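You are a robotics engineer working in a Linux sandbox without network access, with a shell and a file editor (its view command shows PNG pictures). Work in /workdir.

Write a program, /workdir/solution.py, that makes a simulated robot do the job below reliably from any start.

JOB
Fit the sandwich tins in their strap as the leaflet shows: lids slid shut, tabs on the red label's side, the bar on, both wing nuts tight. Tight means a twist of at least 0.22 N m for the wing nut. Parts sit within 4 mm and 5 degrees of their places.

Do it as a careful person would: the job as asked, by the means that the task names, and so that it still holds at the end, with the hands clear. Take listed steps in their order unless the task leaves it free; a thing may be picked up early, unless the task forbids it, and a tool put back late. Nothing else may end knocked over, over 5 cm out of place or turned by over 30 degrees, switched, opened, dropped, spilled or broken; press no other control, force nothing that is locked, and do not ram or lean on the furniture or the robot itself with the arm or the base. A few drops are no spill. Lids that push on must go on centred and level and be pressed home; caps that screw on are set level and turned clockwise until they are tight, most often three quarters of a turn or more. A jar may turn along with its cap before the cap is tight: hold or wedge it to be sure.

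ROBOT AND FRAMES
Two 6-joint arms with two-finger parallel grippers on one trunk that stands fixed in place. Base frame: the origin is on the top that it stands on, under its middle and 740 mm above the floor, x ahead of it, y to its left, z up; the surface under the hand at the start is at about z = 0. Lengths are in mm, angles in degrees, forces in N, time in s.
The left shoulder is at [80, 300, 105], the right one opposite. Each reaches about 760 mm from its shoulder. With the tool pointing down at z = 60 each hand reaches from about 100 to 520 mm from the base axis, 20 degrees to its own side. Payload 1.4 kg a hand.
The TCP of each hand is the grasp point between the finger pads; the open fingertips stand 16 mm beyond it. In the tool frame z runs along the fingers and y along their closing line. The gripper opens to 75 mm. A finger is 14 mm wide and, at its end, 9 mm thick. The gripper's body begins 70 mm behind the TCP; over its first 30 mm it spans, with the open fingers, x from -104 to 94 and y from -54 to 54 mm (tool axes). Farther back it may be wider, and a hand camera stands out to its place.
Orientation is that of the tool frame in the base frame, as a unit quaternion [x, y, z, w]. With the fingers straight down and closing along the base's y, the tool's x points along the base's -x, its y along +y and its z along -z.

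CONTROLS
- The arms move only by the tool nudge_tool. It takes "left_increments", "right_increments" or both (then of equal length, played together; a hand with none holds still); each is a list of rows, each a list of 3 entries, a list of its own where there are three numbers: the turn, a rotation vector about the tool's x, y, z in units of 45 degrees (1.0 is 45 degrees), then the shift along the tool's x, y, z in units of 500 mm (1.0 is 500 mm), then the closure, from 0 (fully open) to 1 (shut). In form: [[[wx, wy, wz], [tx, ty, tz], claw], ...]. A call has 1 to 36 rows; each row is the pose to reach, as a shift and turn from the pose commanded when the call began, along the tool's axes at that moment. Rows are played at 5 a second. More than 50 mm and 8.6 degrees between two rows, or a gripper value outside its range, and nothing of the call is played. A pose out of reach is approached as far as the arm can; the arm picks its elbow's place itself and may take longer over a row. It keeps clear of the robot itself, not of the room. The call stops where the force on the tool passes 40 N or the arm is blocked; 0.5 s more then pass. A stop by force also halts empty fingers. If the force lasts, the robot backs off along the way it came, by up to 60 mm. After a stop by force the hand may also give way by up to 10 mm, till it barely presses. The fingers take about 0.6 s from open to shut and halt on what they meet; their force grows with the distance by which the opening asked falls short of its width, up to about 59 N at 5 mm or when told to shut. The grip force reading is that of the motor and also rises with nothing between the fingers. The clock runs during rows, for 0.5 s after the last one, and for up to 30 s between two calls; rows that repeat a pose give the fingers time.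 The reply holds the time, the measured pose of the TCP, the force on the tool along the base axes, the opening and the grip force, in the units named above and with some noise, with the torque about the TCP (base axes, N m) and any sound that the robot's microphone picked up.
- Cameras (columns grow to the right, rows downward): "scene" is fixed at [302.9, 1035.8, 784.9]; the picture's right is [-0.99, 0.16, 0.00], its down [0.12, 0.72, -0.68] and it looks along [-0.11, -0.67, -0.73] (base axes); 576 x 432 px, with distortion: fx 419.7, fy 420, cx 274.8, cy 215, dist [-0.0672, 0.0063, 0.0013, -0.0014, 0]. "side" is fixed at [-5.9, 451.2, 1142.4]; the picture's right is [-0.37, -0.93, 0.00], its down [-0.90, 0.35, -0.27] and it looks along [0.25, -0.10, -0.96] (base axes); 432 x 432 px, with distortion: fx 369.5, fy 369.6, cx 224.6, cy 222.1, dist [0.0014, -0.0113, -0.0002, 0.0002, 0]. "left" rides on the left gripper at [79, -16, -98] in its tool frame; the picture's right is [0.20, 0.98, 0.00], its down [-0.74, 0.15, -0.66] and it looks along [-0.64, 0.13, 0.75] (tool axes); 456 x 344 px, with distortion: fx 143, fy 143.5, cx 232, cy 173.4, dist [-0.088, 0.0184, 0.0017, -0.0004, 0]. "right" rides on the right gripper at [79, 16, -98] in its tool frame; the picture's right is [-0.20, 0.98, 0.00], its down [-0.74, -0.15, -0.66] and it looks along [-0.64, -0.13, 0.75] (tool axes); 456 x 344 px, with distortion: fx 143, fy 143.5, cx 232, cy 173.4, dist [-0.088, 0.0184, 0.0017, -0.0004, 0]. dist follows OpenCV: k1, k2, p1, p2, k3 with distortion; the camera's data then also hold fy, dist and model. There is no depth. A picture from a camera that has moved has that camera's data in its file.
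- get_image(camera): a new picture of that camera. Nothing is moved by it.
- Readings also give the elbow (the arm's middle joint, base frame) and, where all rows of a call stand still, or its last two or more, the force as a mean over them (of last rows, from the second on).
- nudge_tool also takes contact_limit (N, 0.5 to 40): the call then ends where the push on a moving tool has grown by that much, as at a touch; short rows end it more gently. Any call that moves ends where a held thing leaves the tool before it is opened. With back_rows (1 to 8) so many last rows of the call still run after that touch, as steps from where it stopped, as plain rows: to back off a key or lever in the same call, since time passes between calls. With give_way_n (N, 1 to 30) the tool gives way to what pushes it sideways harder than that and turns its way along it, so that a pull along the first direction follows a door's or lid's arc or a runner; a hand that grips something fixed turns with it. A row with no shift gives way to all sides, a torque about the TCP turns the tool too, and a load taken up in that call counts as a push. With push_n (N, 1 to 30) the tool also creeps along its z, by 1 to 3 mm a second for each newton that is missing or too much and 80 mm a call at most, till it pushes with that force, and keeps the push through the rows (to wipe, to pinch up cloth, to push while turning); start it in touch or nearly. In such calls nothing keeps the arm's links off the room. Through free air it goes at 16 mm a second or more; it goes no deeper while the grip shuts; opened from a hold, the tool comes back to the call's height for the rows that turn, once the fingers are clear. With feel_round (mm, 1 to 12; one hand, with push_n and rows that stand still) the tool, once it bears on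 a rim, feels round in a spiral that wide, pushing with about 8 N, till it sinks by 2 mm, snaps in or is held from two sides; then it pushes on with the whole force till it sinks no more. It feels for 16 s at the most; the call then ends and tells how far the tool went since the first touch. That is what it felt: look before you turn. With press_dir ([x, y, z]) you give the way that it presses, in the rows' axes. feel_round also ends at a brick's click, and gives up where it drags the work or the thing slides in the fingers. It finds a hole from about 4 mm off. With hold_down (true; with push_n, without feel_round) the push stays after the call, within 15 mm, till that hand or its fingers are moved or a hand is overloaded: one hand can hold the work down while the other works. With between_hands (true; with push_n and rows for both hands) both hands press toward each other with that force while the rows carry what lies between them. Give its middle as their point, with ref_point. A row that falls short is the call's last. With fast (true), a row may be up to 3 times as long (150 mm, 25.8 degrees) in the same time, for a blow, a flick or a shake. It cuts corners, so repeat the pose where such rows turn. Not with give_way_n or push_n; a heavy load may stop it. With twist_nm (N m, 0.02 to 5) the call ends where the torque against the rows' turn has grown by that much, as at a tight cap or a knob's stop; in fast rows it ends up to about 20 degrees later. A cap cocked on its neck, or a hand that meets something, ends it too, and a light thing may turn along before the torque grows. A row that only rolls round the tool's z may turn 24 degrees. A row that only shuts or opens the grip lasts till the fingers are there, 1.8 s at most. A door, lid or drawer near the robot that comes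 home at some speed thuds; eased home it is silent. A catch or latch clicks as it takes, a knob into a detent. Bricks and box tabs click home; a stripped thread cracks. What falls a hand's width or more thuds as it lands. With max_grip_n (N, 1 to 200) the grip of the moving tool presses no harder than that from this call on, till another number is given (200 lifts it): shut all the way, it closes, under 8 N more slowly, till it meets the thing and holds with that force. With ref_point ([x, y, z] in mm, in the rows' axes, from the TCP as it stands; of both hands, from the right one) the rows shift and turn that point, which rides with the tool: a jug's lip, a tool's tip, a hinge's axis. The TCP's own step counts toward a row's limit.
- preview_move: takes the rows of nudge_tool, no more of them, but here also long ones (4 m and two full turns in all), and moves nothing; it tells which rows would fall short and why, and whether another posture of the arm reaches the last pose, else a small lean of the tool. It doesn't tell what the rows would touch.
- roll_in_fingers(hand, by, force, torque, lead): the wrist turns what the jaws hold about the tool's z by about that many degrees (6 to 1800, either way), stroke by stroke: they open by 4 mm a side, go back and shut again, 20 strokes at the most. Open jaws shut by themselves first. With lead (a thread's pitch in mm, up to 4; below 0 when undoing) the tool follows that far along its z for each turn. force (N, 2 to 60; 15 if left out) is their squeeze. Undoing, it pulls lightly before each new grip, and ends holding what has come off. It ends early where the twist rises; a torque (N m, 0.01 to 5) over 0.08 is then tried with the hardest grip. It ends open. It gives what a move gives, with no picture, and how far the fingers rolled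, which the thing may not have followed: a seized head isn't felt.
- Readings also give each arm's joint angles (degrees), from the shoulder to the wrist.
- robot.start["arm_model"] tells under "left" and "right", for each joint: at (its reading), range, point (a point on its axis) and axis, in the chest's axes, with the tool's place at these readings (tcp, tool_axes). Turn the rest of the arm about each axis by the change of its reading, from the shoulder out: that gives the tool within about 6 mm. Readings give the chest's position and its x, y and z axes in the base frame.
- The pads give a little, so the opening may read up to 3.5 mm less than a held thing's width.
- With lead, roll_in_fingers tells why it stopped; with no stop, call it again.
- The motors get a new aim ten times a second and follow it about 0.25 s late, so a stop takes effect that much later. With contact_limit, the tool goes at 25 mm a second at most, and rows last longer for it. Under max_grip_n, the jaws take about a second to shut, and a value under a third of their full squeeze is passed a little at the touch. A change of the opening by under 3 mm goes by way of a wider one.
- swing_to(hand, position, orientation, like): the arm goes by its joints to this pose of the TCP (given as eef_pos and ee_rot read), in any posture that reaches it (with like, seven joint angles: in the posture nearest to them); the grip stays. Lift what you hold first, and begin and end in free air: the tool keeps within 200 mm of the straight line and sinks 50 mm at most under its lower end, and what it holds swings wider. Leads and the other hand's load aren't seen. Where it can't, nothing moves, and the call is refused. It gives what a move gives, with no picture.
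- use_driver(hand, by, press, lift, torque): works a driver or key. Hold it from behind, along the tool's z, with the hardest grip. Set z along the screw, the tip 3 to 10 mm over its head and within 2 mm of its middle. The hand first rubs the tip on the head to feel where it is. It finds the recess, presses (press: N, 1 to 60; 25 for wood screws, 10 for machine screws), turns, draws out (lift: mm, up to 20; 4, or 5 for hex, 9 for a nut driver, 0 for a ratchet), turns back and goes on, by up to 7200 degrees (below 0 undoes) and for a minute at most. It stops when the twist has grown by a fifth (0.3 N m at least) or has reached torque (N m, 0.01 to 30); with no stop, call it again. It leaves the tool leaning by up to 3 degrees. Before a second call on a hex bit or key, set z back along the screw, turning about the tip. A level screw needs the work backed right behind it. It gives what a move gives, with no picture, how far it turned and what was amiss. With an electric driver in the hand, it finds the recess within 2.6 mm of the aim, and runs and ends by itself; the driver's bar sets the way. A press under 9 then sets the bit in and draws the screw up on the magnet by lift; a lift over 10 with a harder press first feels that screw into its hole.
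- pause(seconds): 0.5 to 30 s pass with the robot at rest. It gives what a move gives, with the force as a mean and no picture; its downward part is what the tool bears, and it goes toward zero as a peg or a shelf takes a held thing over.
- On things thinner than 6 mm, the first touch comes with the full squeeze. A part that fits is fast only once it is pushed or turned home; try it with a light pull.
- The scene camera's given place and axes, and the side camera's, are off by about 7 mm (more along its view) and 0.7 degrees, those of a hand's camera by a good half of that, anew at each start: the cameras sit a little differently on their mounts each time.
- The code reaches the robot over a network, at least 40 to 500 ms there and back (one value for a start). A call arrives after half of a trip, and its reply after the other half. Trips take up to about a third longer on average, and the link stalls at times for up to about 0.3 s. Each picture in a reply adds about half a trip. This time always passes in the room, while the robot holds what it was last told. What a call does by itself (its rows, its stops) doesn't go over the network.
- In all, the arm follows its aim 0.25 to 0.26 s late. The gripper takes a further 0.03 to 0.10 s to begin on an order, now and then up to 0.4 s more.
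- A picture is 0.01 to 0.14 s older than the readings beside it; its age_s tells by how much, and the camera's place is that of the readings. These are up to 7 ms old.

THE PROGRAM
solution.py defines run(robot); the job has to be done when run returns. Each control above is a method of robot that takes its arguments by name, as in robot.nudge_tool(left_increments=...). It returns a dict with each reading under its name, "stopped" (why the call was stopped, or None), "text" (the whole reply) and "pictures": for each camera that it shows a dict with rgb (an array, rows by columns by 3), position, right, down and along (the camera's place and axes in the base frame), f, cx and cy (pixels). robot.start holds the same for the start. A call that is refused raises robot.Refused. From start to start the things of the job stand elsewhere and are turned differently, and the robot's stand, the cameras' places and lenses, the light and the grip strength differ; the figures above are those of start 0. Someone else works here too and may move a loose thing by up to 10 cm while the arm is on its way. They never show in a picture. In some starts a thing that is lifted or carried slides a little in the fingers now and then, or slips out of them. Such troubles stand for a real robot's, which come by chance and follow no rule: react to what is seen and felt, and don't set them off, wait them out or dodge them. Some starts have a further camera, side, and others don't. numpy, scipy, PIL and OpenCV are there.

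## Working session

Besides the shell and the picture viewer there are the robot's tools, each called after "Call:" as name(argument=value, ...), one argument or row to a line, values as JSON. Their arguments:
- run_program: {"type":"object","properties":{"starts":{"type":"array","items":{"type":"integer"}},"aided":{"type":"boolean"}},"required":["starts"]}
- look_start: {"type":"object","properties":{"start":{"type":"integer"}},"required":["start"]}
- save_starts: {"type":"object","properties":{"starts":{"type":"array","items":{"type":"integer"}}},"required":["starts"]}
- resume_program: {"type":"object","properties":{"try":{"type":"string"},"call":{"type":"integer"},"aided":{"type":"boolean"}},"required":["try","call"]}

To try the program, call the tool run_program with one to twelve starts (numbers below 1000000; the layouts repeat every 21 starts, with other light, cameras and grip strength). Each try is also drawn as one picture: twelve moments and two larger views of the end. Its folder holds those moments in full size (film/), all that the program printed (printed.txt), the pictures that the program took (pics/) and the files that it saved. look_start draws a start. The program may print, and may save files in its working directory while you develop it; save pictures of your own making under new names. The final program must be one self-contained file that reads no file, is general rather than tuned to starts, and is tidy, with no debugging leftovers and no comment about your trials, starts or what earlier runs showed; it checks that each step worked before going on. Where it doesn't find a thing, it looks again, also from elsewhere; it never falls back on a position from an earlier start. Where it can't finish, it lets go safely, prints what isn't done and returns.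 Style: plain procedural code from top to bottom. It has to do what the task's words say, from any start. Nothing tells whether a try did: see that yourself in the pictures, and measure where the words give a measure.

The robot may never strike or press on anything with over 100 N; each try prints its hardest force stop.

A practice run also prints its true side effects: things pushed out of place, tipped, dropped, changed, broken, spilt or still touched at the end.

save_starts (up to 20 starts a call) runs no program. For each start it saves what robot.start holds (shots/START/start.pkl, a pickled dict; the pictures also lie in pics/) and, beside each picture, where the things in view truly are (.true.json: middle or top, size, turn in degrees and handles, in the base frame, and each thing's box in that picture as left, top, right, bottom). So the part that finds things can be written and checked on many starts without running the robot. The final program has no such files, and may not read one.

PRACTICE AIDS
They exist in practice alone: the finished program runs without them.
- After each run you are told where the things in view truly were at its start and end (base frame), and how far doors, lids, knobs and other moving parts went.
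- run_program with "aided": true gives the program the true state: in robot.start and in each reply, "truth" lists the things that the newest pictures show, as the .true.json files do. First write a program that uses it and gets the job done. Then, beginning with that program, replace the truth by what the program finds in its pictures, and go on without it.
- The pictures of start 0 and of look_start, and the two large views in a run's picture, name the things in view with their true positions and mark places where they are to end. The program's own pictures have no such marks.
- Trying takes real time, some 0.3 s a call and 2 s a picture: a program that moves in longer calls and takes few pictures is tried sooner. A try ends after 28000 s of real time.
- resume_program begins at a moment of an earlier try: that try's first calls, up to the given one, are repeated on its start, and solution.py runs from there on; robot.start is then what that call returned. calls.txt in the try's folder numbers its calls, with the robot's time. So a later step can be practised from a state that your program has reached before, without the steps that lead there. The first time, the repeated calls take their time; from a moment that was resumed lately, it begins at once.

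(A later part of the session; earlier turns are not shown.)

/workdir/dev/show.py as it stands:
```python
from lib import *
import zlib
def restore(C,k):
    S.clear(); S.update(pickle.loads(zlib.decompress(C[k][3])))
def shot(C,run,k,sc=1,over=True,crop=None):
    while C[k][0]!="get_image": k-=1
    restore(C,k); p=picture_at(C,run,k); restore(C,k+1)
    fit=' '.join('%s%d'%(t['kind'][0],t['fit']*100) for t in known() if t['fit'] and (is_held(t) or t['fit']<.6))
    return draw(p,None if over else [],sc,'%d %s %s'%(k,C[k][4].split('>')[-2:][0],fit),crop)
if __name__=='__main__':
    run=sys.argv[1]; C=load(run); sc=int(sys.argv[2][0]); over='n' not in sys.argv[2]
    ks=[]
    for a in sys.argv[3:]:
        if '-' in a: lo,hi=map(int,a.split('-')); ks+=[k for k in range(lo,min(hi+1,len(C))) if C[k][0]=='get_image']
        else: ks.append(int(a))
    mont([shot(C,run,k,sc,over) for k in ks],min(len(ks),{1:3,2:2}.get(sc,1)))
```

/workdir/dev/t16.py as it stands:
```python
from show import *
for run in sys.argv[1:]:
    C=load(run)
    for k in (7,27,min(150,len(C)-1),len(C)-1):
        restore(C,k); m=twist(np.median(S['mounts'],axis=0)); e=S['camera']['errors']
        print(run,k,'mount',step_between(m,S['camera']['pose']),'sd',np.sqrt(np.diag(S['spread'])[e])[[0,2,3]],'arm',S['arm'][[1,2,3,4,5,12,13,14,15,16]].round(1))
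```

Call:
run_program(
  starts=[21,26,51,49],
)

```text
start 21: the program crashed; ended at 452 s after 332 calls; force stops 0; side effects: none; picture: runs/018_start21/film.png
truly, at the start (base frame, mm): tin strap middle [315.0, 256.0, 39.0], turned -84.0 degrees; sandwich tin middle [217.0, 550.0, 24.0], turned -91.0 degrees; sliding lid middle [263.0, 6.0, 13.0], turned -95.0 degrees; sandwich tin middle [259.0, 664.0, 24.0], turned -88.0 degrees; sliding lid middle [259.0, -138.0, 13.0], turned -100.0 degrees; sandwich tin middle [374.0, 536.0, 24.0], turned -79.0 degrees; sliding lid middle [412.0, 3.0, 13.0], turned -88.0 degrees; sandwich tin middle [428.0, 678.0, 24.0], turned -72.0 degrees; sliding lid middle [457.0, -115.0, 13.0], turned -83.0 degrees; locking bar middle [433.0, 278.0, 18.0], turned -90.0 degrees; wing nut middle [171.0, 406.0, 11.0], turned -79.0 degrees; wing nut middle [191.0, 194.0, 11.0], turned -88.0 degrees; bar rest middle [433.0, 278.0, 7.0], turned -90.0 degrees; tin strap leaflet middle [586.0, 267.0, 133.0], turned -87.0 degrees
truly, at the end (base frame, mm): tin strap middle [315.0, 256.0, 39.0], turned -84.0 degrees; sandwich tin middle [330.0, 134.0, 27.0], turned -84.0 degrees; sliding lid middle [329.0, 133.0, 58.0], turned -84.0 degrees; sandwich tin middle [312.0, 297.0, 27.0], turned -84.0 degrees; sliding lid middle [311.0, 296.0, 58.0], turned -83.0 degrees; sandwich tin middle [321.0, 216.0, 27.0], turned -84.0 degrees; sliding lid middle [320.0, 216.0, 58.0], turned -83.0 degrees; sandwich tin middle [302.0, 379.0, 27.0], turned -84.0 degrees; sliding lid middle [441.0, 63.0, 12.0], turned -108.0 degrees; locking bar middle [433.0, 278.0, 18.0], turned -90.0 degrees; wing nut middle [171.0,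 406.0, 11.0], turned -79.0 degrees; wing nut middle [191.0, 194.0, 11.0], turned -88.0 degrees; bar rest middle [433.0, 278.0, 7.0], turned -90.0 degrees; tin strap leaflet middle [586.0, 267.0, 133.0], turned -87.0 degrees
Stopped: row 1 steps farther than a row can; nothing moved. Not fitted: lid, bar, nut, nut.
Traceback (most recent call last):
  File "solution.py", line 1647, in run
    try: job(robot)
         ~~~^^^^^^^
  File "solution.py", line 1615, in run
    withdraw()
    ~~~~~~~~^^
  File "solution.py", line 1593, in withdraw
    move(above(here(), 30))
    ~~~~^^^^^^^^^^^^^^^^^^^
  File "solution.py", line 940, in move
    return follow(straight(here(), goal, 12), **options)
  File "solution.py", line 908, in follow
    stopped = send(links(S["aim"])[3], [links(aim)[3] for aim in aims], **options)
  File "solution.py", line 894, in send
    note_reply(S["robot"].nudge_tool(**{hand + "_increments": rows}, **options))
               ~~~~~~~~~~~~~~~~~~~~~^^^^^^^^^^^^^^^^^^^^^^^^^^^^^^^^^^^^^^^^^^^
  File "solution.py", line 1628, in call
    r=getattr(s.r,name)(**kw)
Refused: row 1 steps farther than a row can; nothing moved

start 26: the program ran to its end; ended at 487 s after 296 calls; force stops 0; side effects: none; picture: runs/018_start26/film.png
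truly, at the start (base frame, mm): tin strap middle [306.0, 274.0, 39.0], turned -87.0 degrees; sandwich tin middle [222.0, 545.0, 24.0], turned -92.0 degrees; sliding lid middle [267.0, 2.0, 13.0], turned -102.0 degrees; sandwich tin middle [146.0, 650.0, 24.0], turned -78.0 degrees; sliding lid middle [268.0, -146.0, 13.0], turned -59.0 degrees; sandwich tin middle [384.0, 530.0, 24.0], turned -92.0 degrees; sliding lid middle [413.0, 10.0, 13.0], turned -91.0 degrees; sandwich tin middle [458.0, 665.0, 24.0], turned -85.0 degrees; sliding lid middle [464.0, -119.0, 13.0], turned -99.0 degrees; locking bar middle [432.0, 292.0, 18.0], turned -87.0 degrees; wing nut middle [112.0, 401.0, 11.0], turned -79.0 degrees; wing nut middle [183.0, 148.0, 11.0], turned -43.0 degrees; bar rest middle [432.0, 292.0, 7.0], turned -87.0 degrees; tin strap leaflet middle [601.0, 288.0, 133.0], turned -83.0 degrees
truly, at the end (base frame, mm): tin strap middle [306.0, 273.0, 39.0], turned -87.0 degrees; sandwich tin middle [312.0, 150.0, 27.0], turned -87.0 degrees; sliding lid middle [267.0, 2.0, 13.0], turned -102.0 degrees; sandwich tin middle [308.0, 231.0, 27.0], turned -87.0 degrees; sliding lid middle [268.0, -146.0, 13.0], turned -59.0 degrees; sandwich tin middle [303.0, 313.0, 27.0], turned -87.0 degrees; sliding lid middle [413.0, 10.0, 13.0], turned -91.0 degrees; sandwich tin middle [300.0, 397.0, 27.0], turned -87.0 degrees; sliding lid middle [464.0, -119.0, 13.0], turned -99.0 degrees; locking bar middle [432.0, 292.0, 18.0], turned -87.0 degrees; wing nut middle [112.0, 401.0, 11.0], turned -79.0 degrees; wing nut middle [183.0, 148.0, 11.0], turned -43.0 degrees; bar rest middle [432.0, 292.0, 7.0], turned -87.0 degrees; tin strap leaflet middle [601.0, 288.0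, 133.0], turned -83.0 degrees
Stopped: could not pick up a lid. Not fitted: lid, lid, lid, lid, bar, nut, nut.

start 51: the program ran to its end; ended at 278 s after 170 calls; force stops 0; side effects: none; picture: runs/018_start51/film.png
truly, at the start (base frame, mm): tin strap middle [332.0, 288.0, 39.0], turned -92.0 degrees; sandwich tin middle [243.0, 543.0, 24.0], turned -94.0 degrees; sliding lid middle [186.0, 12.0, 13.0], turned -92.0 degrees; sandwich tin middle [272.0, 678.0, 24.0], turned -86.0 degrees; sliding lid middle [206.0, -123.0, 13.0], turned -91.0 degrees; sandwich tin middle [391.0, 545.0, 24.0], turned -75.0 degrees; sliding lid middle [327.0, 25.0, 13.0], turned -89.0 degrees; sandwich tin middle [471.0, 631.0, 24.0], turned -88.0 degrees; sliding lid middle [371.0, -137.0, 13.0], turned -83.0 degrees; locking bar middle [444.0, 267.0, 18.0], turned -90.0 degrees; wing nut middle [202.0, 334.0, 11.0], turned -90.0 degrees; wing nut middle [203.0, 109.0, 11.0], turned -76.0 degrees; bar rest middle [444.0, 267.0, 7.0], turned -90.0 degrees; tin strap leaflet middle [585.0, 262.0, 133.0], turned -91.0 degrees
truly, at the end (base frame, mm): tin strap middle [332.0, 288.0, 39.0], turned -92.0 degrees; sandwich tin middle [327.0, 164.0, 27.0], turned -91.0 degrees; sliding lid middle [186.0, 12.0, 13.0], turned -92.0 degrees; sandwich tin middle [332.0, 329.0, 27.0], turned -91.0 degrees; sliding lid middle [206.0, -123.0, 13.0], turned -91.0 degrees; sandwich tin middle [331.0, 247.0, 27.0], turned -91.0 degrees; sliding lid middle [327.0, 25.0, 13.0], turned -89.0 degrees; sandwich tin middle [476.0, 631.0, 25.0], turned -71.0 degrees; sliding lid middle [371.0, -137.0, 13.0], turned -83.0 degrees; locking bar middle [444.0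, 267.0, 18.0], turned -90.0 degrees; wing nut middle [202.0, 334.0, 11.0], turned -90.0 degrees; wing nut middle [203.0, 109.0, 11.0], turned -76.0 degrees; bar rest middle [444.0, 267.0, 7.0], turned -90.0 degrees; tin strap leaflet middle [585.0, 262.0, 133.0], turned -91.0 degrees
Stopped: could not pick up a tin. Not fitted: tin, lid, lid, lid, lid, bar, nut, nut.

start 49: the program ran to its end; ended at 1362 s after 756 calls; force stops 0; side effects: none; picture: runs/018_start49/film.png
truly, at the start (base frame, mm): tin strap middle [308.0, 270.0, 39.0], turned -90.0 degrees; sandwich tin middle [266.0, 551.0, 24.0], turned -97.0 degrees; sliding lid middle [207.0, -4.0, 13.0], turned -82.0 degrees; sandwich tin middle [200.0, 642.0, 24.0], turned -106.0 degrees; sliding lid middle [189.0, -114.0, 13.0], turned -55.0 degrees; sandwich tin middle [437.0, 554.0, 24.0], turned -87.0 degrees; sliding lid middle [358.0, 15.0, 13.0], turned -83.0 degrees; sandwich tin middle [421.0, 682.0, 24.0], turned -97.0 degrees; sliding lid middle [315.0, -117.0, 13.0], turned -91.0 degrees; locking bar middle [427.0, 272.0, 18.0], turned -90.0 degrees; wing nut middle [171.0, 424.0, 11.0], turned -78.0 degrees; wing nut middle [218.0, 167.0, 11.0], turned -33.0 degrees; bar rest middle [427.0, 272.0, 7.0], turned -90.0 degrees; tin strap leaflet middle [588.0, 286.0, 133.0], turned -85.0 degrees
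truly, at the end (base frame, mm): tin strap middle [308.0, 270.0, 39.0], turned -90.0 degrees; sandwich tin middle [308.0, 148.0, 27.0], turned -90.0 degrees; sliding lid middle [307.0, 149.0, 58.0], turned -90.0 degrees; sandwich tin middle [308.0, 230.0, 27.0], turned 90.0 degrees; sliding lid middle [308.0, 312.0, 58.0], turned -90.0 degrees; sandwich tin middle [309.0, 312.0, 27.0], turned -90.0 degrees; sliding lid middle [307.0, 230.0, 58.0], turned -90.0 degrees; sandwich tin middle [309.0, 393.0, 27.0], turned 90.0 degrees; sliding lid middle [308.0, 392.0, 58.0], turned -90.0 degrees; locking bar middle [307.0, 270.0, 57.0], turned -90.0 degrees; wing nut middle [307.0, 90.0, 72.0], turned -161.0 degrees; wing nut middle [308.0, 450.0, 72.0], turned 89.0 degrees; bar rest middle [427.0, 272.0, 7.0], turned -90.0 degrees; tin strap leaflet middle [588.0, 286.0, 133.0], turned -85.0 degrees
```

```bash
cd /workdir/dev && export OMP_NUM_THREADS=1; ls ../runs/018*; python t16.py 018_start26 018_start51 018_start21; cd ../runs; p(){ awk -v a=$2 -v b=$3 '{k=substr($1,2)+0; if(k>=a&&k<=b)print}' 018_start$1/log.txt | cut -c1-130 | sed 's/stopped in row/stop/' | grep -v "preview\|ease stop" | head -$4; echo; }; p 51 110 210 14; grep -E "SLIP|LOST|left the" 018_start21/log.txt | cut -c1-120;  p 21 285 340 30; p 26 130 300 6;  grep -E "REFIND|replan|BAD|AGAIN" 018_start49/log.txt
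```

```text
../runs/018_start21:
calls.txt
film
film.png
log.pkl
log.txt
pics
printed.txt
solution.py

../runs/018_start26:
calls.txt
film
film.png
log.pkl
log.txt
pics
printed.txt
solution.py

../runs/018_start49:
calls.txt
film
film.png
log.pkl
log.txt
pics
printed.txt
solution.py

../runs/018_start51:
calls.txt
film
film.png
log.pkl
log.txt
pics
printed.txt
solution.py
018_start26 7 mount [ 1.87 -1.21 -8.94 -0.39  0.17  0.06] sd [0.59 0.26 0.28] arm [0. 0. 0. 0. 0. 0. 0. 0. 0. 0.]
018_start26 27 mount [ 1.99 -1.47 -9.42 -0.45  0.14  0.05] sd [0.49 0.24 0.08] arm [ 0.2 -1.1 -1.2  0.3  1.2 -0.8  0.3 -0.8 -0.  -0. ]
018_start26 150 mount [ 1.45 -1.79 -9.8  -0.51  0.25 -0.08] sd [0.34 0.21 0.07] arm [ 0.2  0.  -2.2  0.3  1.   3.2  0.3 -0.8  0.6 -0.2]
018_start26 297 mount [ 1.44 -1.67 -9.9  -0.46  0.23 -0.09] sd [0.33 0.21 0.06] arm [ 0.   0.3 -2.5  0.3  0.9  4.2  0.2 -0.7  0.5 -0.2]
018_start51 7 mount [ 2.52  0.65  9.29 -0.09  0.19  0.31] sd [0.44 0.16 0.24] arm [0. 0. 0. 0. 0. 0. 0. 0. 0. 0.]
018_start51 27 mount [ 2.56  0.24  9.31 -0.4   0.16  0.27] sd [0.38 0.15 0.08] arm [ 0.9  1.   4.3 -1.3  0.4 -0.5  0.2 -1.4 -0.  -0. ]
018_start51 150 mount [ 2.8   0.17  9.19 -0.46  0.08  0.15] sd [0.3  0.14 0.07] arm [ 0.9  0.6  4.6 -1.1  0.5 -2.6  0.2 -1.4  0.2  0.1]
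018_start51 171 mount [ 2.84  0.15  9.21 -0.47  0.08  0.15] sd [0.3  0.14 0.07] arm [ 0.9  0.6  4.6 -1.1  0.5 -2.4  0.2 -1.4  0.4  0.1]
018_start21 7 mount [-0.25  2.28  0.84 -0.13  0.06 -0.06] sd [0.51 0.2  0.26] arm [0. 0. 0. 0. 0. 0. 0. 0. 0. 0.]
018_start21 27 mount [-0.47  1.77  0.83 -0.45 -0.   -0.03] sd [0.43 0.19 0.08] arm [ 0.3 -0.8 -2.6  1.4  0.8 -1.8  0.1 -0.8  0.  -0. ]
018_start21 150 mount [-0.57  1.88  0.8  -0.46  0.02 -0.16] sd [0.3  0.17 0.07] arm [ 0.2 -0.  -3.3  1.5  0.8  0.8  0.1 -0.7  0.4 -0.1]
018_start21 327 mount [-0.72  1.99  0.74 -0.4   0.09 -0.16] sd [0.24 0.16 0.06] arm [ 0.2 -0.1 -3.2  1.4  0.8  0.5  0.  -0.7  0.4 -0.2]
#111 replan tin 4.41 0.54
#111 plan tin 514 [(20, 56, 20, False)]
#114 REFIND tin None
#114 REFIND tin None
#120 replan tin 2.69 10.94
#120 plan tin 517 [(20, 56, 20, False)]
#123 REFIND tin None
#123 REFIND tin None
#129 replan tin 1.3 4.22
#129 plan tin 518 [(20, 56, 20, False)]
#132 REFIND tin None
#132 REFIND tin None
#138 replan tin 1.01 0.84
#138 plan tin 518 [(20, 56, 20, False)]

#315   ! bring>travel stopped in row 13 (left hand): the held thing left the tool; the commanded pose is now the measure
#317 LOST lid 0.0
#285 grip lid [-0.  -0.7 -1.5  0.1 -0.2  0.1] 0.8 [0.8, -1.5, 1.6]
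#288 held 60.2 [ 0.2 -0.2 -0.  -0.3 -0.1  0.1] 0.84
#292   ! set_down>press stop
#295 plan lid 442 [(0, 61, 0, False)]
#311 grip lid [ 0.5 -0.4 -2.1  0.2 -0.1 -0. ] 0.84 [2.8, -3.0, 5.2]
#314 held 60.1 [ 0.1 -0.1  0.1  0.   0.1 -0.1] 0.82
#315   ! bring>travel stop 13 (left hand): the held thing left the tool; the commanded pose is now the measured one
#317 LOST lid 0.0
#320 REFIND lid None
#326 REFIND lid None

#134 grip tin [-0.9  1.  -0.8 -0.2 -0.1  0.1] 0.82 [-1.4, -0.4, 0.8]
#137 held 55.6 [ 0.8 -0.1 -0.  -0.2  0.  -0.1] 0.83
#146   ! lower>press stop
#147 lower tin [ 2.3  1.1  0.3  0.3 -0.2 -0.3] 0.84 [0.1, -1.6, 0.9]
#150 left tin [  2.  124.1   2.2  -0.   -0.1  -0.2] 0.85
#150 plan lid 366 [(0, 61, 0, False)]

#382 AGAIN lid
#404 AGAIN lid
#610 replan nut 0.64 19.46
#613 replan nut 0.73 22.15
```

```bash
cd /workdir; ls; wc -l src/*.py; cat src/a_base.py src/b_see.py
```

```text
dev
pics
runs
shots
solution.py
src
src_v1
start0
view
  252 src/a_base.py
  296 src/b_see.py
  185 src/c_find.py
  133 src/d_room.py
  150 src/e_move.py
  324 src/f_handle.py
  224 src/g_steps.py
   51 src/h_run.py
 1615 total
"""Fit four sandwich tins in their strap: tins, sliding lids, locking bar, wing nuts.

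The left arm does the work and its hand camera does the seeing. Models of the parts are
fitted to the edges in each picture, and one Kalman filter keeps the poses of all parts
together with the errors of the arm's readings. Lengths are in mm, angles in degrees,
poses are 4 x 4 matrices. The strap, the tins and the lids share their axes: x is the way
that a lid slides on (away from the red label), y runs along the strap and z is up.
"""
from itertools import product

import cv2
import numpy as np
from scipy.spatial import ConvexHull
from scipy.spatial.transform import Rotation

S = {}  # what is known during a run: the robot, its readings, the things and their errors


# ---------------------------------------------------------------- poses

X, Y, Z = 0, 1, 2


def shift(x=0.0, y=0.0, z=0.0):
    pose = np.eye(4)
    pose[:3, 3] = x, y, z
    return pose


def turn(axis, angle):
    pose = np.eye(4)
    i, j = (axis + 1) % 3, (axis + 2) % 3
    pose[i, i] = pose[j, j] = np.cos(np.radians(angle))
    pose[j, i] = np.sin(np.radians(angle))
    pose[i, j] = -pose[j, i]
    return pose


def frame(position, axes):
    pose = shift(*position)
    pose[:3, :3] = axes
    return pose


def inverse(pose):
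    return frame(-pose[:3, :3].T @ pose[:3, 3], pose[:3, :3].T)


def carry(pose, points):
    return np.asarray(points, float) @ pose[:3, :3].T + pose[:3, 3]


def twist(step):
    """The pose made of a shift (first three numbers) and a rotation vector (last three)."""
    return frame(step[:3], Rotation.from_rotvec(np.radians(step[3:])).as_matrix())


def step_between(a, b):
    """The twist that leads from pose a to pose b, in the axes of a."""
    pose = inverse(a) @ b
    return np.r_[pose[:3, 3], np.degrees(Rotation.from_matrix(pose[:3, :3]).as_rotvec())]


def gap_between(a, b):
    step = step_between(a, b)
    return np.linalg.norm(step[:3]), np.linalg.norm(step[3:])


def adjoint(pose):
    """Takes a small twist in the axes of the pose to the axes in which the pose is given."""
    axes = pose[:3, :3]
    lever = np.radians(np.cross(pose[:3, 3], axes.T).T)
    return np.block([[axes, lever], [np.zeros((3, 3)), axes]])


def heading(pose):
    return np.degrees(np.arctan2(pose[1, 0], pose[0, 0]))


def pointing(yaw, tilt=0.0):
    """Fingers down with the camera behind them, leaning out by tilt toward the heading yaw."""
    return turn(Z, yaw) @ turn(Y, 180 - tilt)


# ---------------------------------------------------------------- the left arm

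FOOT = shift(60, 300, 0)
UPPER_ARM, FOREARM, BEND = 264.0, 252.25, 13.76
WRIST_TO_TOOL = shift(44, 0, 166.3)
JOINT_RANGE = np.array([[-148, -88, 22, -88, 2, -118], [173, 118, 175, 88, 178, 118]])

# The arm's unknowns: the zeros of its joints, their play, its stand (height, two leans) and its sag.
ZEROS, PLAY, STAND, SAG = slice(0, 6), slice(6, 12), slice(12, 15), slice(15, 17)
ARM_SPREAD = np.r_[0, 2, 2, 3, 2.5, 2.5, np.full(6, 0.2), 6, 0.4, 0.8, 0.6, 0.6]


def links(joints):
    """Poses of the shoulder, the elbow, the wrist and the tool."""
    shoulder = FOOT @ turn(Z, -joints[0]) @ shift(20, 0, 105) @ turn(Y, joints[1])
    elbow = shoulder @ shift(z=UPPER_ARM) @ turn(Y, joints[2] - BEND)
    wrist = elbow @ shift(z=FOREARM) @ turn(Y, joints[3] + BEND)
    tool = wrist @ shift(z=74) @ turn(X, 90 - joints[4]) @ turn(Z, -joints[5]) @ WRIST_TO_TOOL
    return shoulder, elbow, wrist, tool


def solve_joints(tool):
    """Joint angles of a faultless arm for this pose; beyond its reach, those with a straight elbow."""
    wrist = inverse(FOOT) @ tool @ inverse(WRIST_TO_TOOL)
    azimuth = np.degrees(np.arctan2(wrist[1, 3], wrist[0, 3]))
    wrist = turn(Z, -azimuth) @ wrist
    side = np.degrees(np.arcsin(np.clip(wrist[1, 2], -1, 1)))
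    pitch = np.degrees(np.arctan2(wrist[0, 2], wrist[2, 2])) % 360
    out = wrist[0, 3] - 20 - 74 * np.sin(np.radians(pitch))
    up = wrist[2, 3] - 105 - 74 * np.cos(np.radians(pitch))
    fold = np.arccos(np.clip((out**2 + up**2 - UPPER_ARM**2 - FOREARM**2) / (2 * UPPER_ARM * FOREARM), -1, 1))
    lean = np.degrees(np.arctan2(out, up) - np.arctan2(FOREARM * np.sin(fold), UPPER_ARM + FOREARM * np.cos(fold)))
    elbow = np.degrees(fold) + BEND
    roll = heading(turn(X, side) @ turn(Y, -pitch) @ wrist)
    return np.array([-azimuth, lean, elbow, pitch - lean - elbow, 90 + side, -roll])


def joint_errors(joints, arm):
    upper, fore = np.sin(np.radians([joints[1], joints[1] + joints[2] - BEND]))
    return arm[ZEROS] + arm[PLAY] + np.r_[0, arm[SAG] * [upper + fore - 1, fore - 1], 0, 0, 0]


def stand(arm):
    height, roll, pitch = arm[STAND]
    return FOOT @ shift(z=height) @ turn(X, roll) @ turn(Y, pitch) @ inverse(FOOT)


def tool_at(joints, arm=None):
    """Where the tool truly is when the joints read so."""
    arm = S["arm"] if arm is None else arm
    return stand(arm) @ links(joints + joint_errors(joints, arm))[3]


def joints_for(tool):
    """What the joints read when the tool truly has this pose."""
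    true = solve_joints(inverse(stand(S["arm"])) @ tool)
    return true - joint_errors(true - S["arm"][ZEROS], S["arm"])


def joint_room(tool):
    """Degrees left to the nearest end of a joint's range; below zero the pose is out of reach."""
    joints = joints_for(tool)
    return min((joints - JOINT_RANGE[0]).min(), (JOINT_RANGE[1] - joints).min())


# ---------------------------------------------------------------- shapes

WOOD, DARK, RED, BRASS, GREY, BLUE, STEEL, BLACK = range(8)
POCKETS = (-123, -41, 41, 123)
STUDS = (-180, 180)
STUD_TOP, POST_TOP, BAR_THICKNESS = 77.0, 52.4, 8.0
TIN_SEAT, TIN_HEIGHT, LID_SEAT, REST_TOP = 2.0, 48.0, 43.3, 14.0

# Which way brightness, redness and blueness change across an edge from one paint to another.
CONTRAST = np.zeros((8, 8, 3))
for darker, lighter, change in [
        (DARK, WOOD, (1, .5, -.5)), (BLACK, WOOD, (1, .5, -.5)), (GREY, WOOD, (0, .6, -1)), (DARK, GREY, (1, 0, 0)),
        (WOOD, RED, (-.3, 1, 0)), (DARK, RED, (0, 1, 0)), (GREY, RED, (-.3, 1, 0)),
        (WOOD, BRASS, (-.4, .3, -1)), (DARK, BRASS, (0, .5, -1)), (GREY, BRASS, (-.3, .5, -1)),
        (WOOD, BLUE, (-.5, -1, 1)), (DARK, BLUE, (0, -1, 1)), (GREY, BLUE, (-.5, -1, 1)), (BRASS, BLUE, (0, -1, 1))]:
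    CONTRAST[darker, lighter] = change
    CONTRAST[lighter, darker] = np.negative(change)


def box(x0, x1, y0, y1, z0, z1):
    return list(product((x0, x1), (y0, y1), (z0, z1)))


def rod(y, *rings):
    angles = np.radians(np.arange(0, 360, 22.5))
    return [(radius * np.cos(a), y + radius * np.sin(a), z) for radius, z in rings for a in angles]


def rounded(length, width, z):
    return [(a * (length - u), b * (width - v), z)
            for a, b in product((-1, 1), repeat=2) for u, v in ((0, 2.8), (.85, .85), (2.8, 0))]


def make_shape(pieces, spacing=1.5):
    """Convex pieces (corners, paint) as solids, with points strung along all of their edges."""
    solids, strung = [], []
    for corners, paint in pieces:
        corners = np.array(corners, float)
        hull = ConvexHull(corners)
        middle, planes = corners.mean(0), np.unique(hull.equations.round(6), axis=0)
        paints = np.where((paint == GREY) & (planes[:, 2] < .9), STEEL, paint)  # its sides mirror the table
        solids.append(dict(planes=planes, paints=paints, middle=middle,
                           radius=np.linalg.norm(corners - middle, axis=1).max()))
        for face, corner in product(range(len(hull.simplices)), range(3)):
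            other = hull.neighbors[face, corner]
            normals = hull.equations[[face, other], :3]
            if other > face and normals[0] @ normals[1] < .99999:
                a, b = corners[np.delete(hull.simplices[face], corner)]
                count = int(np.ceil(np.linalg.norm(b - a) / spacing))
                points = a + np.outer(np.arange(count) + .5, b - a) / count
                strung.append(np.c_[points, np.tile(np.r_[(b - a) / count, normals.ravel()], (count, 1))])
    points, along, normal_a, normal_b = np.split(np.vstack(strung), 4, axis=1)
    return dict(solids=solids, points=points, along=along, normals=(normal_a, normal_b))


def strap_pieces():
    pieces = [(box(-53.8, -49.6, -45, 45, 2.5, 23.4), RED)]
    for s in (-1, 1):
        pieces += [(box(s * 49.9, s * 52.7, -192, 192, 0, 22.7), DARK),
                   (box(s * 21.7, s * 38.3, -192, 192, 0, TIN_SEAT), DARK),
                   (box(-49.9, 49.9, s * 168.1, s * 192, 2, 6), DARK),
                   (rod(s * 180, (6.9, 3), (6.9, POST_TOP)), DARK),
                   (rod(s * 180, (2.6, 50), (2.6, 75), (1.7, STUD_TOP)), STEEL)]
        pieces += [(box(-49.9, 49.9, y + s * 24, y + s * 26.6, 2, 19.9), DARK) for y in POCKETS]
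    return pieces


def tin_pieces():
    pieces = [(rounded(47.3, 21.3, 0) + rounded(48.3, 22.3, 1.5) + rounded(50, 24.5, TIN_HEIGHT), BRASS)]
    for s in (-1, 1):
        lip = product((-1, 1), ((50, 23), (50, 26), (43, 28)), (45.5, TIN_HEIGHT))
        pieces.append(([(a * x, s * y, z) for a, (x, y), z in lip], BRASS))
    return pieces


def lid_pieces():
    pieces = [(box(-52, 50, -30.5, 30.5, 5.2, 7.5), GREY),
              (box(-47.3, -19.9, -1.9, 1.9, 6.5, 21) + box(-43.3, -23.9, -1.9, 1.9, 21, 25), RED),
              (box(-52, -50, -20, 20, 0, 6.2), GREY)]
    return pieces + [(box(-50, 40, s * 25.1, s * 30.5, 0, 6.2), GREY) for s in (-1, 1)]


def nut_pieces():
    wing = ((6, .5), (17.5, 10), (17.5, 18.4), (15, 21), (9, 18), (6, 8))
    wings = [([(x, s * y, z) for x in (-1.9, 1.9) for y, z in wing], STEEL) for s in (-1, 1)]
    return wings + [(rod(0, (7.5, 0), (6.8, 10)), GREY)]


def finger_pieces(width):
    pieces = []
    for s in (-1, 1):
        tip, knee, root, foot = (
            box(x0, x1, s * (width / 2 + y0), s * (width / 2 + y1), z, z) for x0, x1, y0, y1, z in (
                (-6.7, 6.5, 0, 2.3, 16), (-28.9, 6.5, .6, 7, -10.3), (-66.6, 5.6, 3.4, 25.3, -52.7),
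                (-66.6, 5.6, 4, 22.8, -61.8)))
        pieces += [(tip + knee, BLACK), (knee + root + foot, BLACK)]
    return pieces + [(box(-45, 5.6, width / 2 - 34, width / 2 + 23.5, -68, -61.8), BLACK)]


SHAPES = dict(
    strap=make_shape(strap_pieces()), tin=make_shape(tin_pieces()), lid=make_shape(lid_pieces()),
    bar=make_shape([(box(-10.8, 10.8, -192, 192, 0, BAR_THICKNESS), BLUE)]), nut=make_shape(nut_pieces(), 1),
    gripper=make_shape([(box(-104, 6, -50, 50, -160, -66), BLACK)], 5))


# ---------------------------------------------------------------- the things and their errors

COUNTS = dict(strap=1, leaflet=1, tin=4, lid=4, bar=1, nut=2)
ON_TABLE = np.array([1, 1, 0, 0, 0, .6])  # the ways in which a thing that stands can be off
CREEP = .15 * ON_TABLE  # how far it may have gone from one picture to the next


def set_up(robot):
    kinds = ["camera"] + [kind for kind, count in COUNTS.items() for _ in range(count)]
    things = [dict(kind=kind, parent=None, pose=None, drift=np.zeros(6), fit=None, done=False, failed=[],
                   errors=slice(len(ARM_SPREAD) + 6 * i, len(ARM_SPREAD) + 6 * i + 6)) for i, kind in enumerate(kinds)]
    S.clear()
    S.update(robot=robot, hand=dict(kind="hand"), camera=things[0], strap=things[1], things=things[1:], grip=0.0,
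             arm=np.zeros(len(ARM_SPREAD)), spread=np.diag(np.r_[ARM_SPREAD, np.zeros(6 * len(things))] ** 2))
    note_reply(robot.start)
    S.update(looked_from=S["joints"], aim=S["joints"], way=np.zeros(6), rests=[], mounts=[])
    put(S["camera"], S["hand"], given_mount(robot.start["pictures"]["left"]), (3, 3, 3, .4, .4, .4))


def read_pose(reply, hand="left"):
    return frame(reply[hand + "_eef_pos"], Rotation.from_quat(reply[hand + "_ee_rot"]).as_matrix())


def given_pose(picture):
    axes = np.transpose([picture["right"], picture["down"], picture["along"]])
    return frame(picture["position"], Rotation.from_matrix(axes).as_matrix())


def given_mount(picture):
    """Where the robot takes its camera to be on the tool, as a mean over all pictures up to this one."""
    S["mounts"].append(step_between(read_pose(S["reply"]), given_pose(picture)))
    return twist(np.median(S["mounts"], axis=0))


def note_reply(reply):
    S.update(reply=reply, joints=solve_joints(read_pose(reply)), width=reply["left_grip_width"])


def root(thing):
    """The thing that stands on the table or is held and that carries this one."""
    return thing if thing["parent"] is None or thing["parent"] is S["hand"] else root(thing["parent"])


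def known(*kinds):
    return [t for t in S["things"] if root(t)["pose"] is not None and (not kinds or t["kind"] in kinds)]


def family(thing):
    return [t for t in known() if root(t) is thing]


def put(thing, parent, pose, spread, drift=0.0):
    """Note that a thing sits so on its parent (None is the table), give or take the spread."""
    errors = thing["errors"]
    thing.update(parent=parent, pose=pose, drift=np.zeros(6) + drift)
    S["spread"][errors, :] = S["spread"][:, errors] = 0
    doubt(thing, spread)


def doubt(thing, spread):
    """Widen a thing's spread; it is given in the thing's own axes or, if it is held, in the tool's."""
    axes = adjoint(inverse(thing["pose"])) if is_held(thing) else np.eye(6)
    S["spread"][thing["errors"], thing["errors"]] += axes @ np.diag(np.square(spread, dtype=float)) @ axes.T


def is_held(thing):
    return thing["parent"] is S["hand"] and thing is not S["camera"]


def place_of(thing):
    if thing is None:
        return np.eye(4)
    if thing is S["hand"]:
        return tool_at(S["joints"])
    return place_of(thing["parent"]) @ thing["pose"]


def sway(thing):
    """The twist of a thing, in the table's axes, for each of the filter's unknowns."""
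    rates = np.zeros((6, len(S["spread"])))
    if thing is S["hand"]:
        back = inverse(place_of(thing))
        for i, change in enumerate(np.eye(len(ARM_SPREAD)) * 1e-3):
            moved = tool_at(S["joints"], S["arm"] + change) @ back
            rates[:, i] = np.r_[moved[:3, 3], np.degrees(moved[[2, 0, 1], [1, 2, 0]])] * 1e3
    elif thing is not None:
        rates += sway(thing["parent"])
        rates[:, thing["errors"]] += adjoint(place_of(thing))
    return rates


def correct(change):
    S["arm"] = S["arm"] + change[:len(ARM_SPREAD)]
    for thing in [S["camera"]] + known():
        thing["pose"] = thing["pose"] @ twist(change[thing["errors"]])


def forget_play():
    """The joints' play changes as the arm moves."""
    kept = np.ones(len(S["spread"]))
    kept[PLAY] = .85 * np.exp(-np.abs(S["joints"] - S["looked_from"]).max() / 20)
    S["arm"] = S["arm"] * kept[:len(ARM_SPREAD)]
    S["spread"] = S["spread"] * np.outer(kept, kept)
    S["spread"][PLAY, PLAY] += np.diag((1 - kept[PLAY] ** 2) * ARM_SPREAD[PLAY] ** 2)
    S["looked_from"] = S["joints"]


# ---------------------------------------------------------------- fitting shapes to pictures

FIT_STAGES = ((12, (7, 5, 3.5, 2.5)), (6, (2.5, 1.8, 1.2)), (3, (1, .7)))  # px: reach, then blurs
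GOOD_FIT, ENOUGH_EDGE = .55, 8


def take_picture():
    picture = dict(S["robot"].get_image(camera="left")["pictures"]["left"])
    colours = cv2.cvtColor(np.float32(picture["rgb"]) / 255, cv2.COLOR_RGB2YCrCb) * np.float32([255, 400, 400])
    S["joints"] = solve_joints(given_pose(picture) @ inverse(given_mount(picture)))
    picture.update(joints=S["joints"], fingers=make_shape(finger_pieces(S["width"]), 1),
                   colours=cv2.GaussianBlur(colours, (0, 0), .5))
    return picture


def project(picture, points):
    k1, k2, p1, p2 = picture["dist"][:4]
    depth = np.maximum(points[..., 2], 1.0)
    x, y = points[..., 0] / depth, points[..., 1] / depth
    r2 = x * x + y * y
    radial = 1 + k1 * r2 + k2 * r2 * r2
    return np.stack([picture["f"] * (x * radial + 2 * p1 * x * y + p2 * (r2 + 2 * x * x)) + picture["cx"],
                     picture["fy"] * (y * radial + 2 * p2 * x * y + p1 * (r2 + 2 * y * y)) + picture["cy"]], -1)


def in_picture(picture, points, border=4):
    pixels = project(picture, points)
    limit = np.array(picture["rgb"].shape[1::-1]) - 1 - border
    return (points[..., 2] > 10) & ((pixels > border) & (pixels < limit)).all(-1)


def cast_rays(scene, rays):
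    """Depth, paint and surface normal of what unit rays from the camera meet first."""
    depth, paint, normal = np.full(len(rays), 1e4), np.zeros(len(rays), int), np.zeros((len(rays), 3))
    for shape, pose in scene:
        eye = inverse(pose)[:3, 3]
        for solid in shape["solids"]:
            middle = carry(pose, solid["middle"])
            tangent = middle @ middle - solid["radius"] ** 2
            near = np.flatnonzero(rays @ middle > (np.sqrt(tangent) if tangent > 0 else -1e9))
            normals = solid["planes"][:, :3] @ pose[:3, :3].T
            slope = rays[near] @ normals.T + 1e-12
            meets = -(solid["planes"] @ np.r_[eye, 1]) / slope
            entries = np.where(slope < 0, meets, -1e9)
            entry = entries.max(1)
            hit = (0 < entry) & (entry < np.where(slope > 0, meets, 1e9).min(1)) & (entry < depth[near])
            face = entries[hit].argmax(1)
            depth[near[hit]], paint[near[hit]], normal[near[hit]] = entry[hit], solid["paints"][face], normals[face]
    return depth, paint, normal


def outline(picture, shape, pose):
    """Points about 3 px apart on the edges that face the camera, and their directions, in its axes."""
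    to_eye = inverse(pose)[:3, 3] - shape["points"]
    a, b = shape["normals"]
    faces_a, faces_b = (to_eye * a).sum(1) > 0, (to_eye * b).sum(1) > 0
    shown = (faces_a != faces_b) | (faces_a & ((a * b).sum(1) < .6))
    points, along = carry(pose, shape["points"][shown]), shape["along"][shown] @ pose[:3, :3].T
    inside = in_picture(picture, points)
    points, along = points[inside], along[inside]
    run = np.cumsum(np.linalg.norm(project(picture, points + along) - project(picture, points), axis=1))
    chosen = np.diff(run // 3, prepend=0) > 0
    return points[chosen], along[chosen]


def expected_edges(picture, things):
    """The edge points of these things that nothing hides, with what should show on their two sides."""
    view = inverse(place_of(S["camera"]))
    hand = view @ place_of(S["hand"])
    parts = {id(t): (SHAPES[t["kind"]], view @ place_of(t)) for t in known(*SHAPES)}
    parts[id(S["hand"])] = (picture["fingers"], hand)
    outlines = [outline(picture, *parts[id(t)]) for t in things]
    owner = np.repeat(np.arange(len(things)), [len(points) for points, _ in outlines])
    points, along = (np.vstack(part) for part in zip(*outlines))
    pixels = project(picture, points)
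    tangent = project(picture, points + .01 * along) - pixels
    across = tangent[:, ::-1] * (-1, 1) / np.linalg.norm(tangent, axis=1, keepdims=True)
    sideways = np.cross(points, along)
    sideways /= np.linalg.norm(sideways, axis=1, keepdims=True)
    gain = ((project(picture, points + .01 * sideways) - pixels) * across).sum(1, keepdims=True) / .01
    rays = np.vstack([points + offset * sideways / gain for offset in (-2.5, -.15, .15, 2.5)])
    scene = list(parts.values()) + [(SHAPES["gripper"], hand)]
    depth, paint, normal = cast_rays(scene, rays / np.linalg.norm(rays, axis=1, keepdims=True))
    depth, paint, normal = depth.reshape(4, -1), paint.reshape(4, -1), normal.reshape(4, -1, 3)
    changes = (paint[1:] != paint[:-1]) | ((paint[1:] != WOOD) & ((normal[1:] * normal[:-1]).sum(2) < .6))
    distance = np.linalg.norm(points, axis=1)
    seen = changes[1] & (np.abs(depth[1:3].min(0) - distance) < .6 + .008 * distance)
    weight = np.where(paint[1] != paint[2], 1, .25) * np.where(changes[0] | changes[2], .4, 1)
    rates = np.c_[sideways * gain, np.radians(np.cross(points, sideways * gain))]
    edges = dict(owner=owner, pixels=pixels, across=across, rates=rates, weight=weight,
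                 contrast=CONTRAST[paint[1], paint[2]])
    return {name: values[seen] for name, values in edges.items()}


def search_edges(picture, edges, reach):
    """Offsets and credit of the three strongest edges that the picture shows across each expected one."""
    offsets = np.arange(-reach - 1, reach + 1.1, .5)
    profile = 0
    for sidestep in (-1, 0, 1):
        start = edges["pixels"] + sidestep * edges["across"][:, ::-1] * (1, -1)
        path = np.float32(start[:, None] + offsets[:, None] * edges["across"][:, None])
        profile = profile + cv2.remap(picture["colours"], path, None, cv2.INTER_CUBIC, None, cv2.BORDER_REPLICATE) / 3
    change = profile[:, 2:] - profile[:, :-2]
    size = np.linalg.norm(change, axis=2) * np.where((change * edges["contrast"][:, None]).sum(2) >= 0, 1, .1)
    before, here, after = size[:, :-2], size[:, 1:-1], size[:, 2:]
    strength = np.where((here > before) & (here >= after), here, 0)
    place = offsets[2:-2] + .25 * (before - after) / np.minimum(before - 2 * here + after, -1e-6)
    best = np.argsort(-strength, 1)[:, :3]
    place, strength = np.take_along_axis(place, best, 1), np.take_along_axis(strength, best, 1)
    return np.clip(place, -reach, reach), np.minimum(strength / 12, 1) ** 2 * np.sqrt(strength / (strength[:, :1] + 1e-6))


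def fit_shapes(picture, things):
    """Correct the filter by the edges of these things. Gives the share of each one's edges that was
    found, or None for a thing that hardly shows."""
    prior, total = S["spread"], np.zeros(len(S["spread"]))
    for reach, blurs in FIT_STAGES:
        edges = expected_edges(picture, things)
        if not len(edges["owner"]):
            return [None] * len(things)
        place, credit = search_edges(picture, edges, reach)
        to_view, camera = adjoint(inverse(place_of(S["camera"]))), sway(S["camera"])
        rates = np.zeros((len(place), len(total)))
        for i, thing in enumerate(things):
            own = edges["owner"] == i
            rates[own] = edges["rates"][own] @ (to_view @ (sway(thing) - camera))
        unsure = np.maximum(1.5 * np.sqrt(np.abs(((rates @ prior) * rates).sum(1))), .7)
        change = np.zeros(len(total))
        for blur in np.repeat(blurs, 3):
            blur = np.minimum(blur, unsure)
            miss = place - (rates @ change)[:, None]
            likely = credit * np.exp(-.5 * (miss / blur[:, None]) ** 2)
            found = edges["weight"] * likely.sum(1) / (likely.sum(1) + .15)
            weighted = rates.T * (found / (2 * blur) ** 2)
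            after = np.linalg.solve(np.eye(len(total)) + prior @ (weighted @ rates), prior)
            target = (likely * miss).sum(1) / (likely.sum(1) + 1e-9) + rates @ (total + change)
            change = after @ (weighted @ target) - total
        correct(change)
        total += change
    S["spread"] = (after + after.T) / 2
    expected, found = (np.bincount(edges["owner"], w, len(things)) for w in (edges["weight"], found))
    return [f / e if e >= ENOUGH_EDGE else None for f, e in zip(found, expected)]


def remember():
    return S["arm"], S["spread"].copy(), [dict(t) for t in [S["camera"]] + S["things"]]


def recall(memory):
    S.update(arm=memory[0], spread=memory[1].copy())
    for thing, before in zip([S["camera"]] + S["things"], memory[2]):
        thing.update(before)


def match(picture, things=None):
    """Fit the things to a picture, leaving out those that are not where they are expected.
    Each one's "fit" then tells the share of its edges that was found, or is None if it hardly shows."""
    S["joints"] = picture["joints"]
    forget_play()
    things = things or known(*SHAPES)
    for thing in things:
        doubt(thing, thing["drift"])
    memory, shares = remember(), []
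    while things:
        fits = list(zip(things, fit_shapes(picture, things)))
        shares += fits
        missing = [share for _, share in fits if share is not None and share < GOOD_FIT]
        if not missing:
            break
        things = [t for t, share in fits if share is not None and share > min(min(missing) + .15, GOOD_FIT)]
        recall(memory)
    for thing, share in shares:
        thing["fit"] = share


def share_found(thing):
    """The mean fit of a thing and of what it carries."""
    return np.mean([t["fit"] for t in family(thing) or [thing] if t["fit"] is not None] or [0])


def fits(thing):
    return share_found(thing) >= GOOD_FIT


def is_astray(thing):
    """Whether a thing should show in the last picture and clearly does not."""
    return thing["fit"] is not None and share_found(thing) < GOOD_FIT - .12
```

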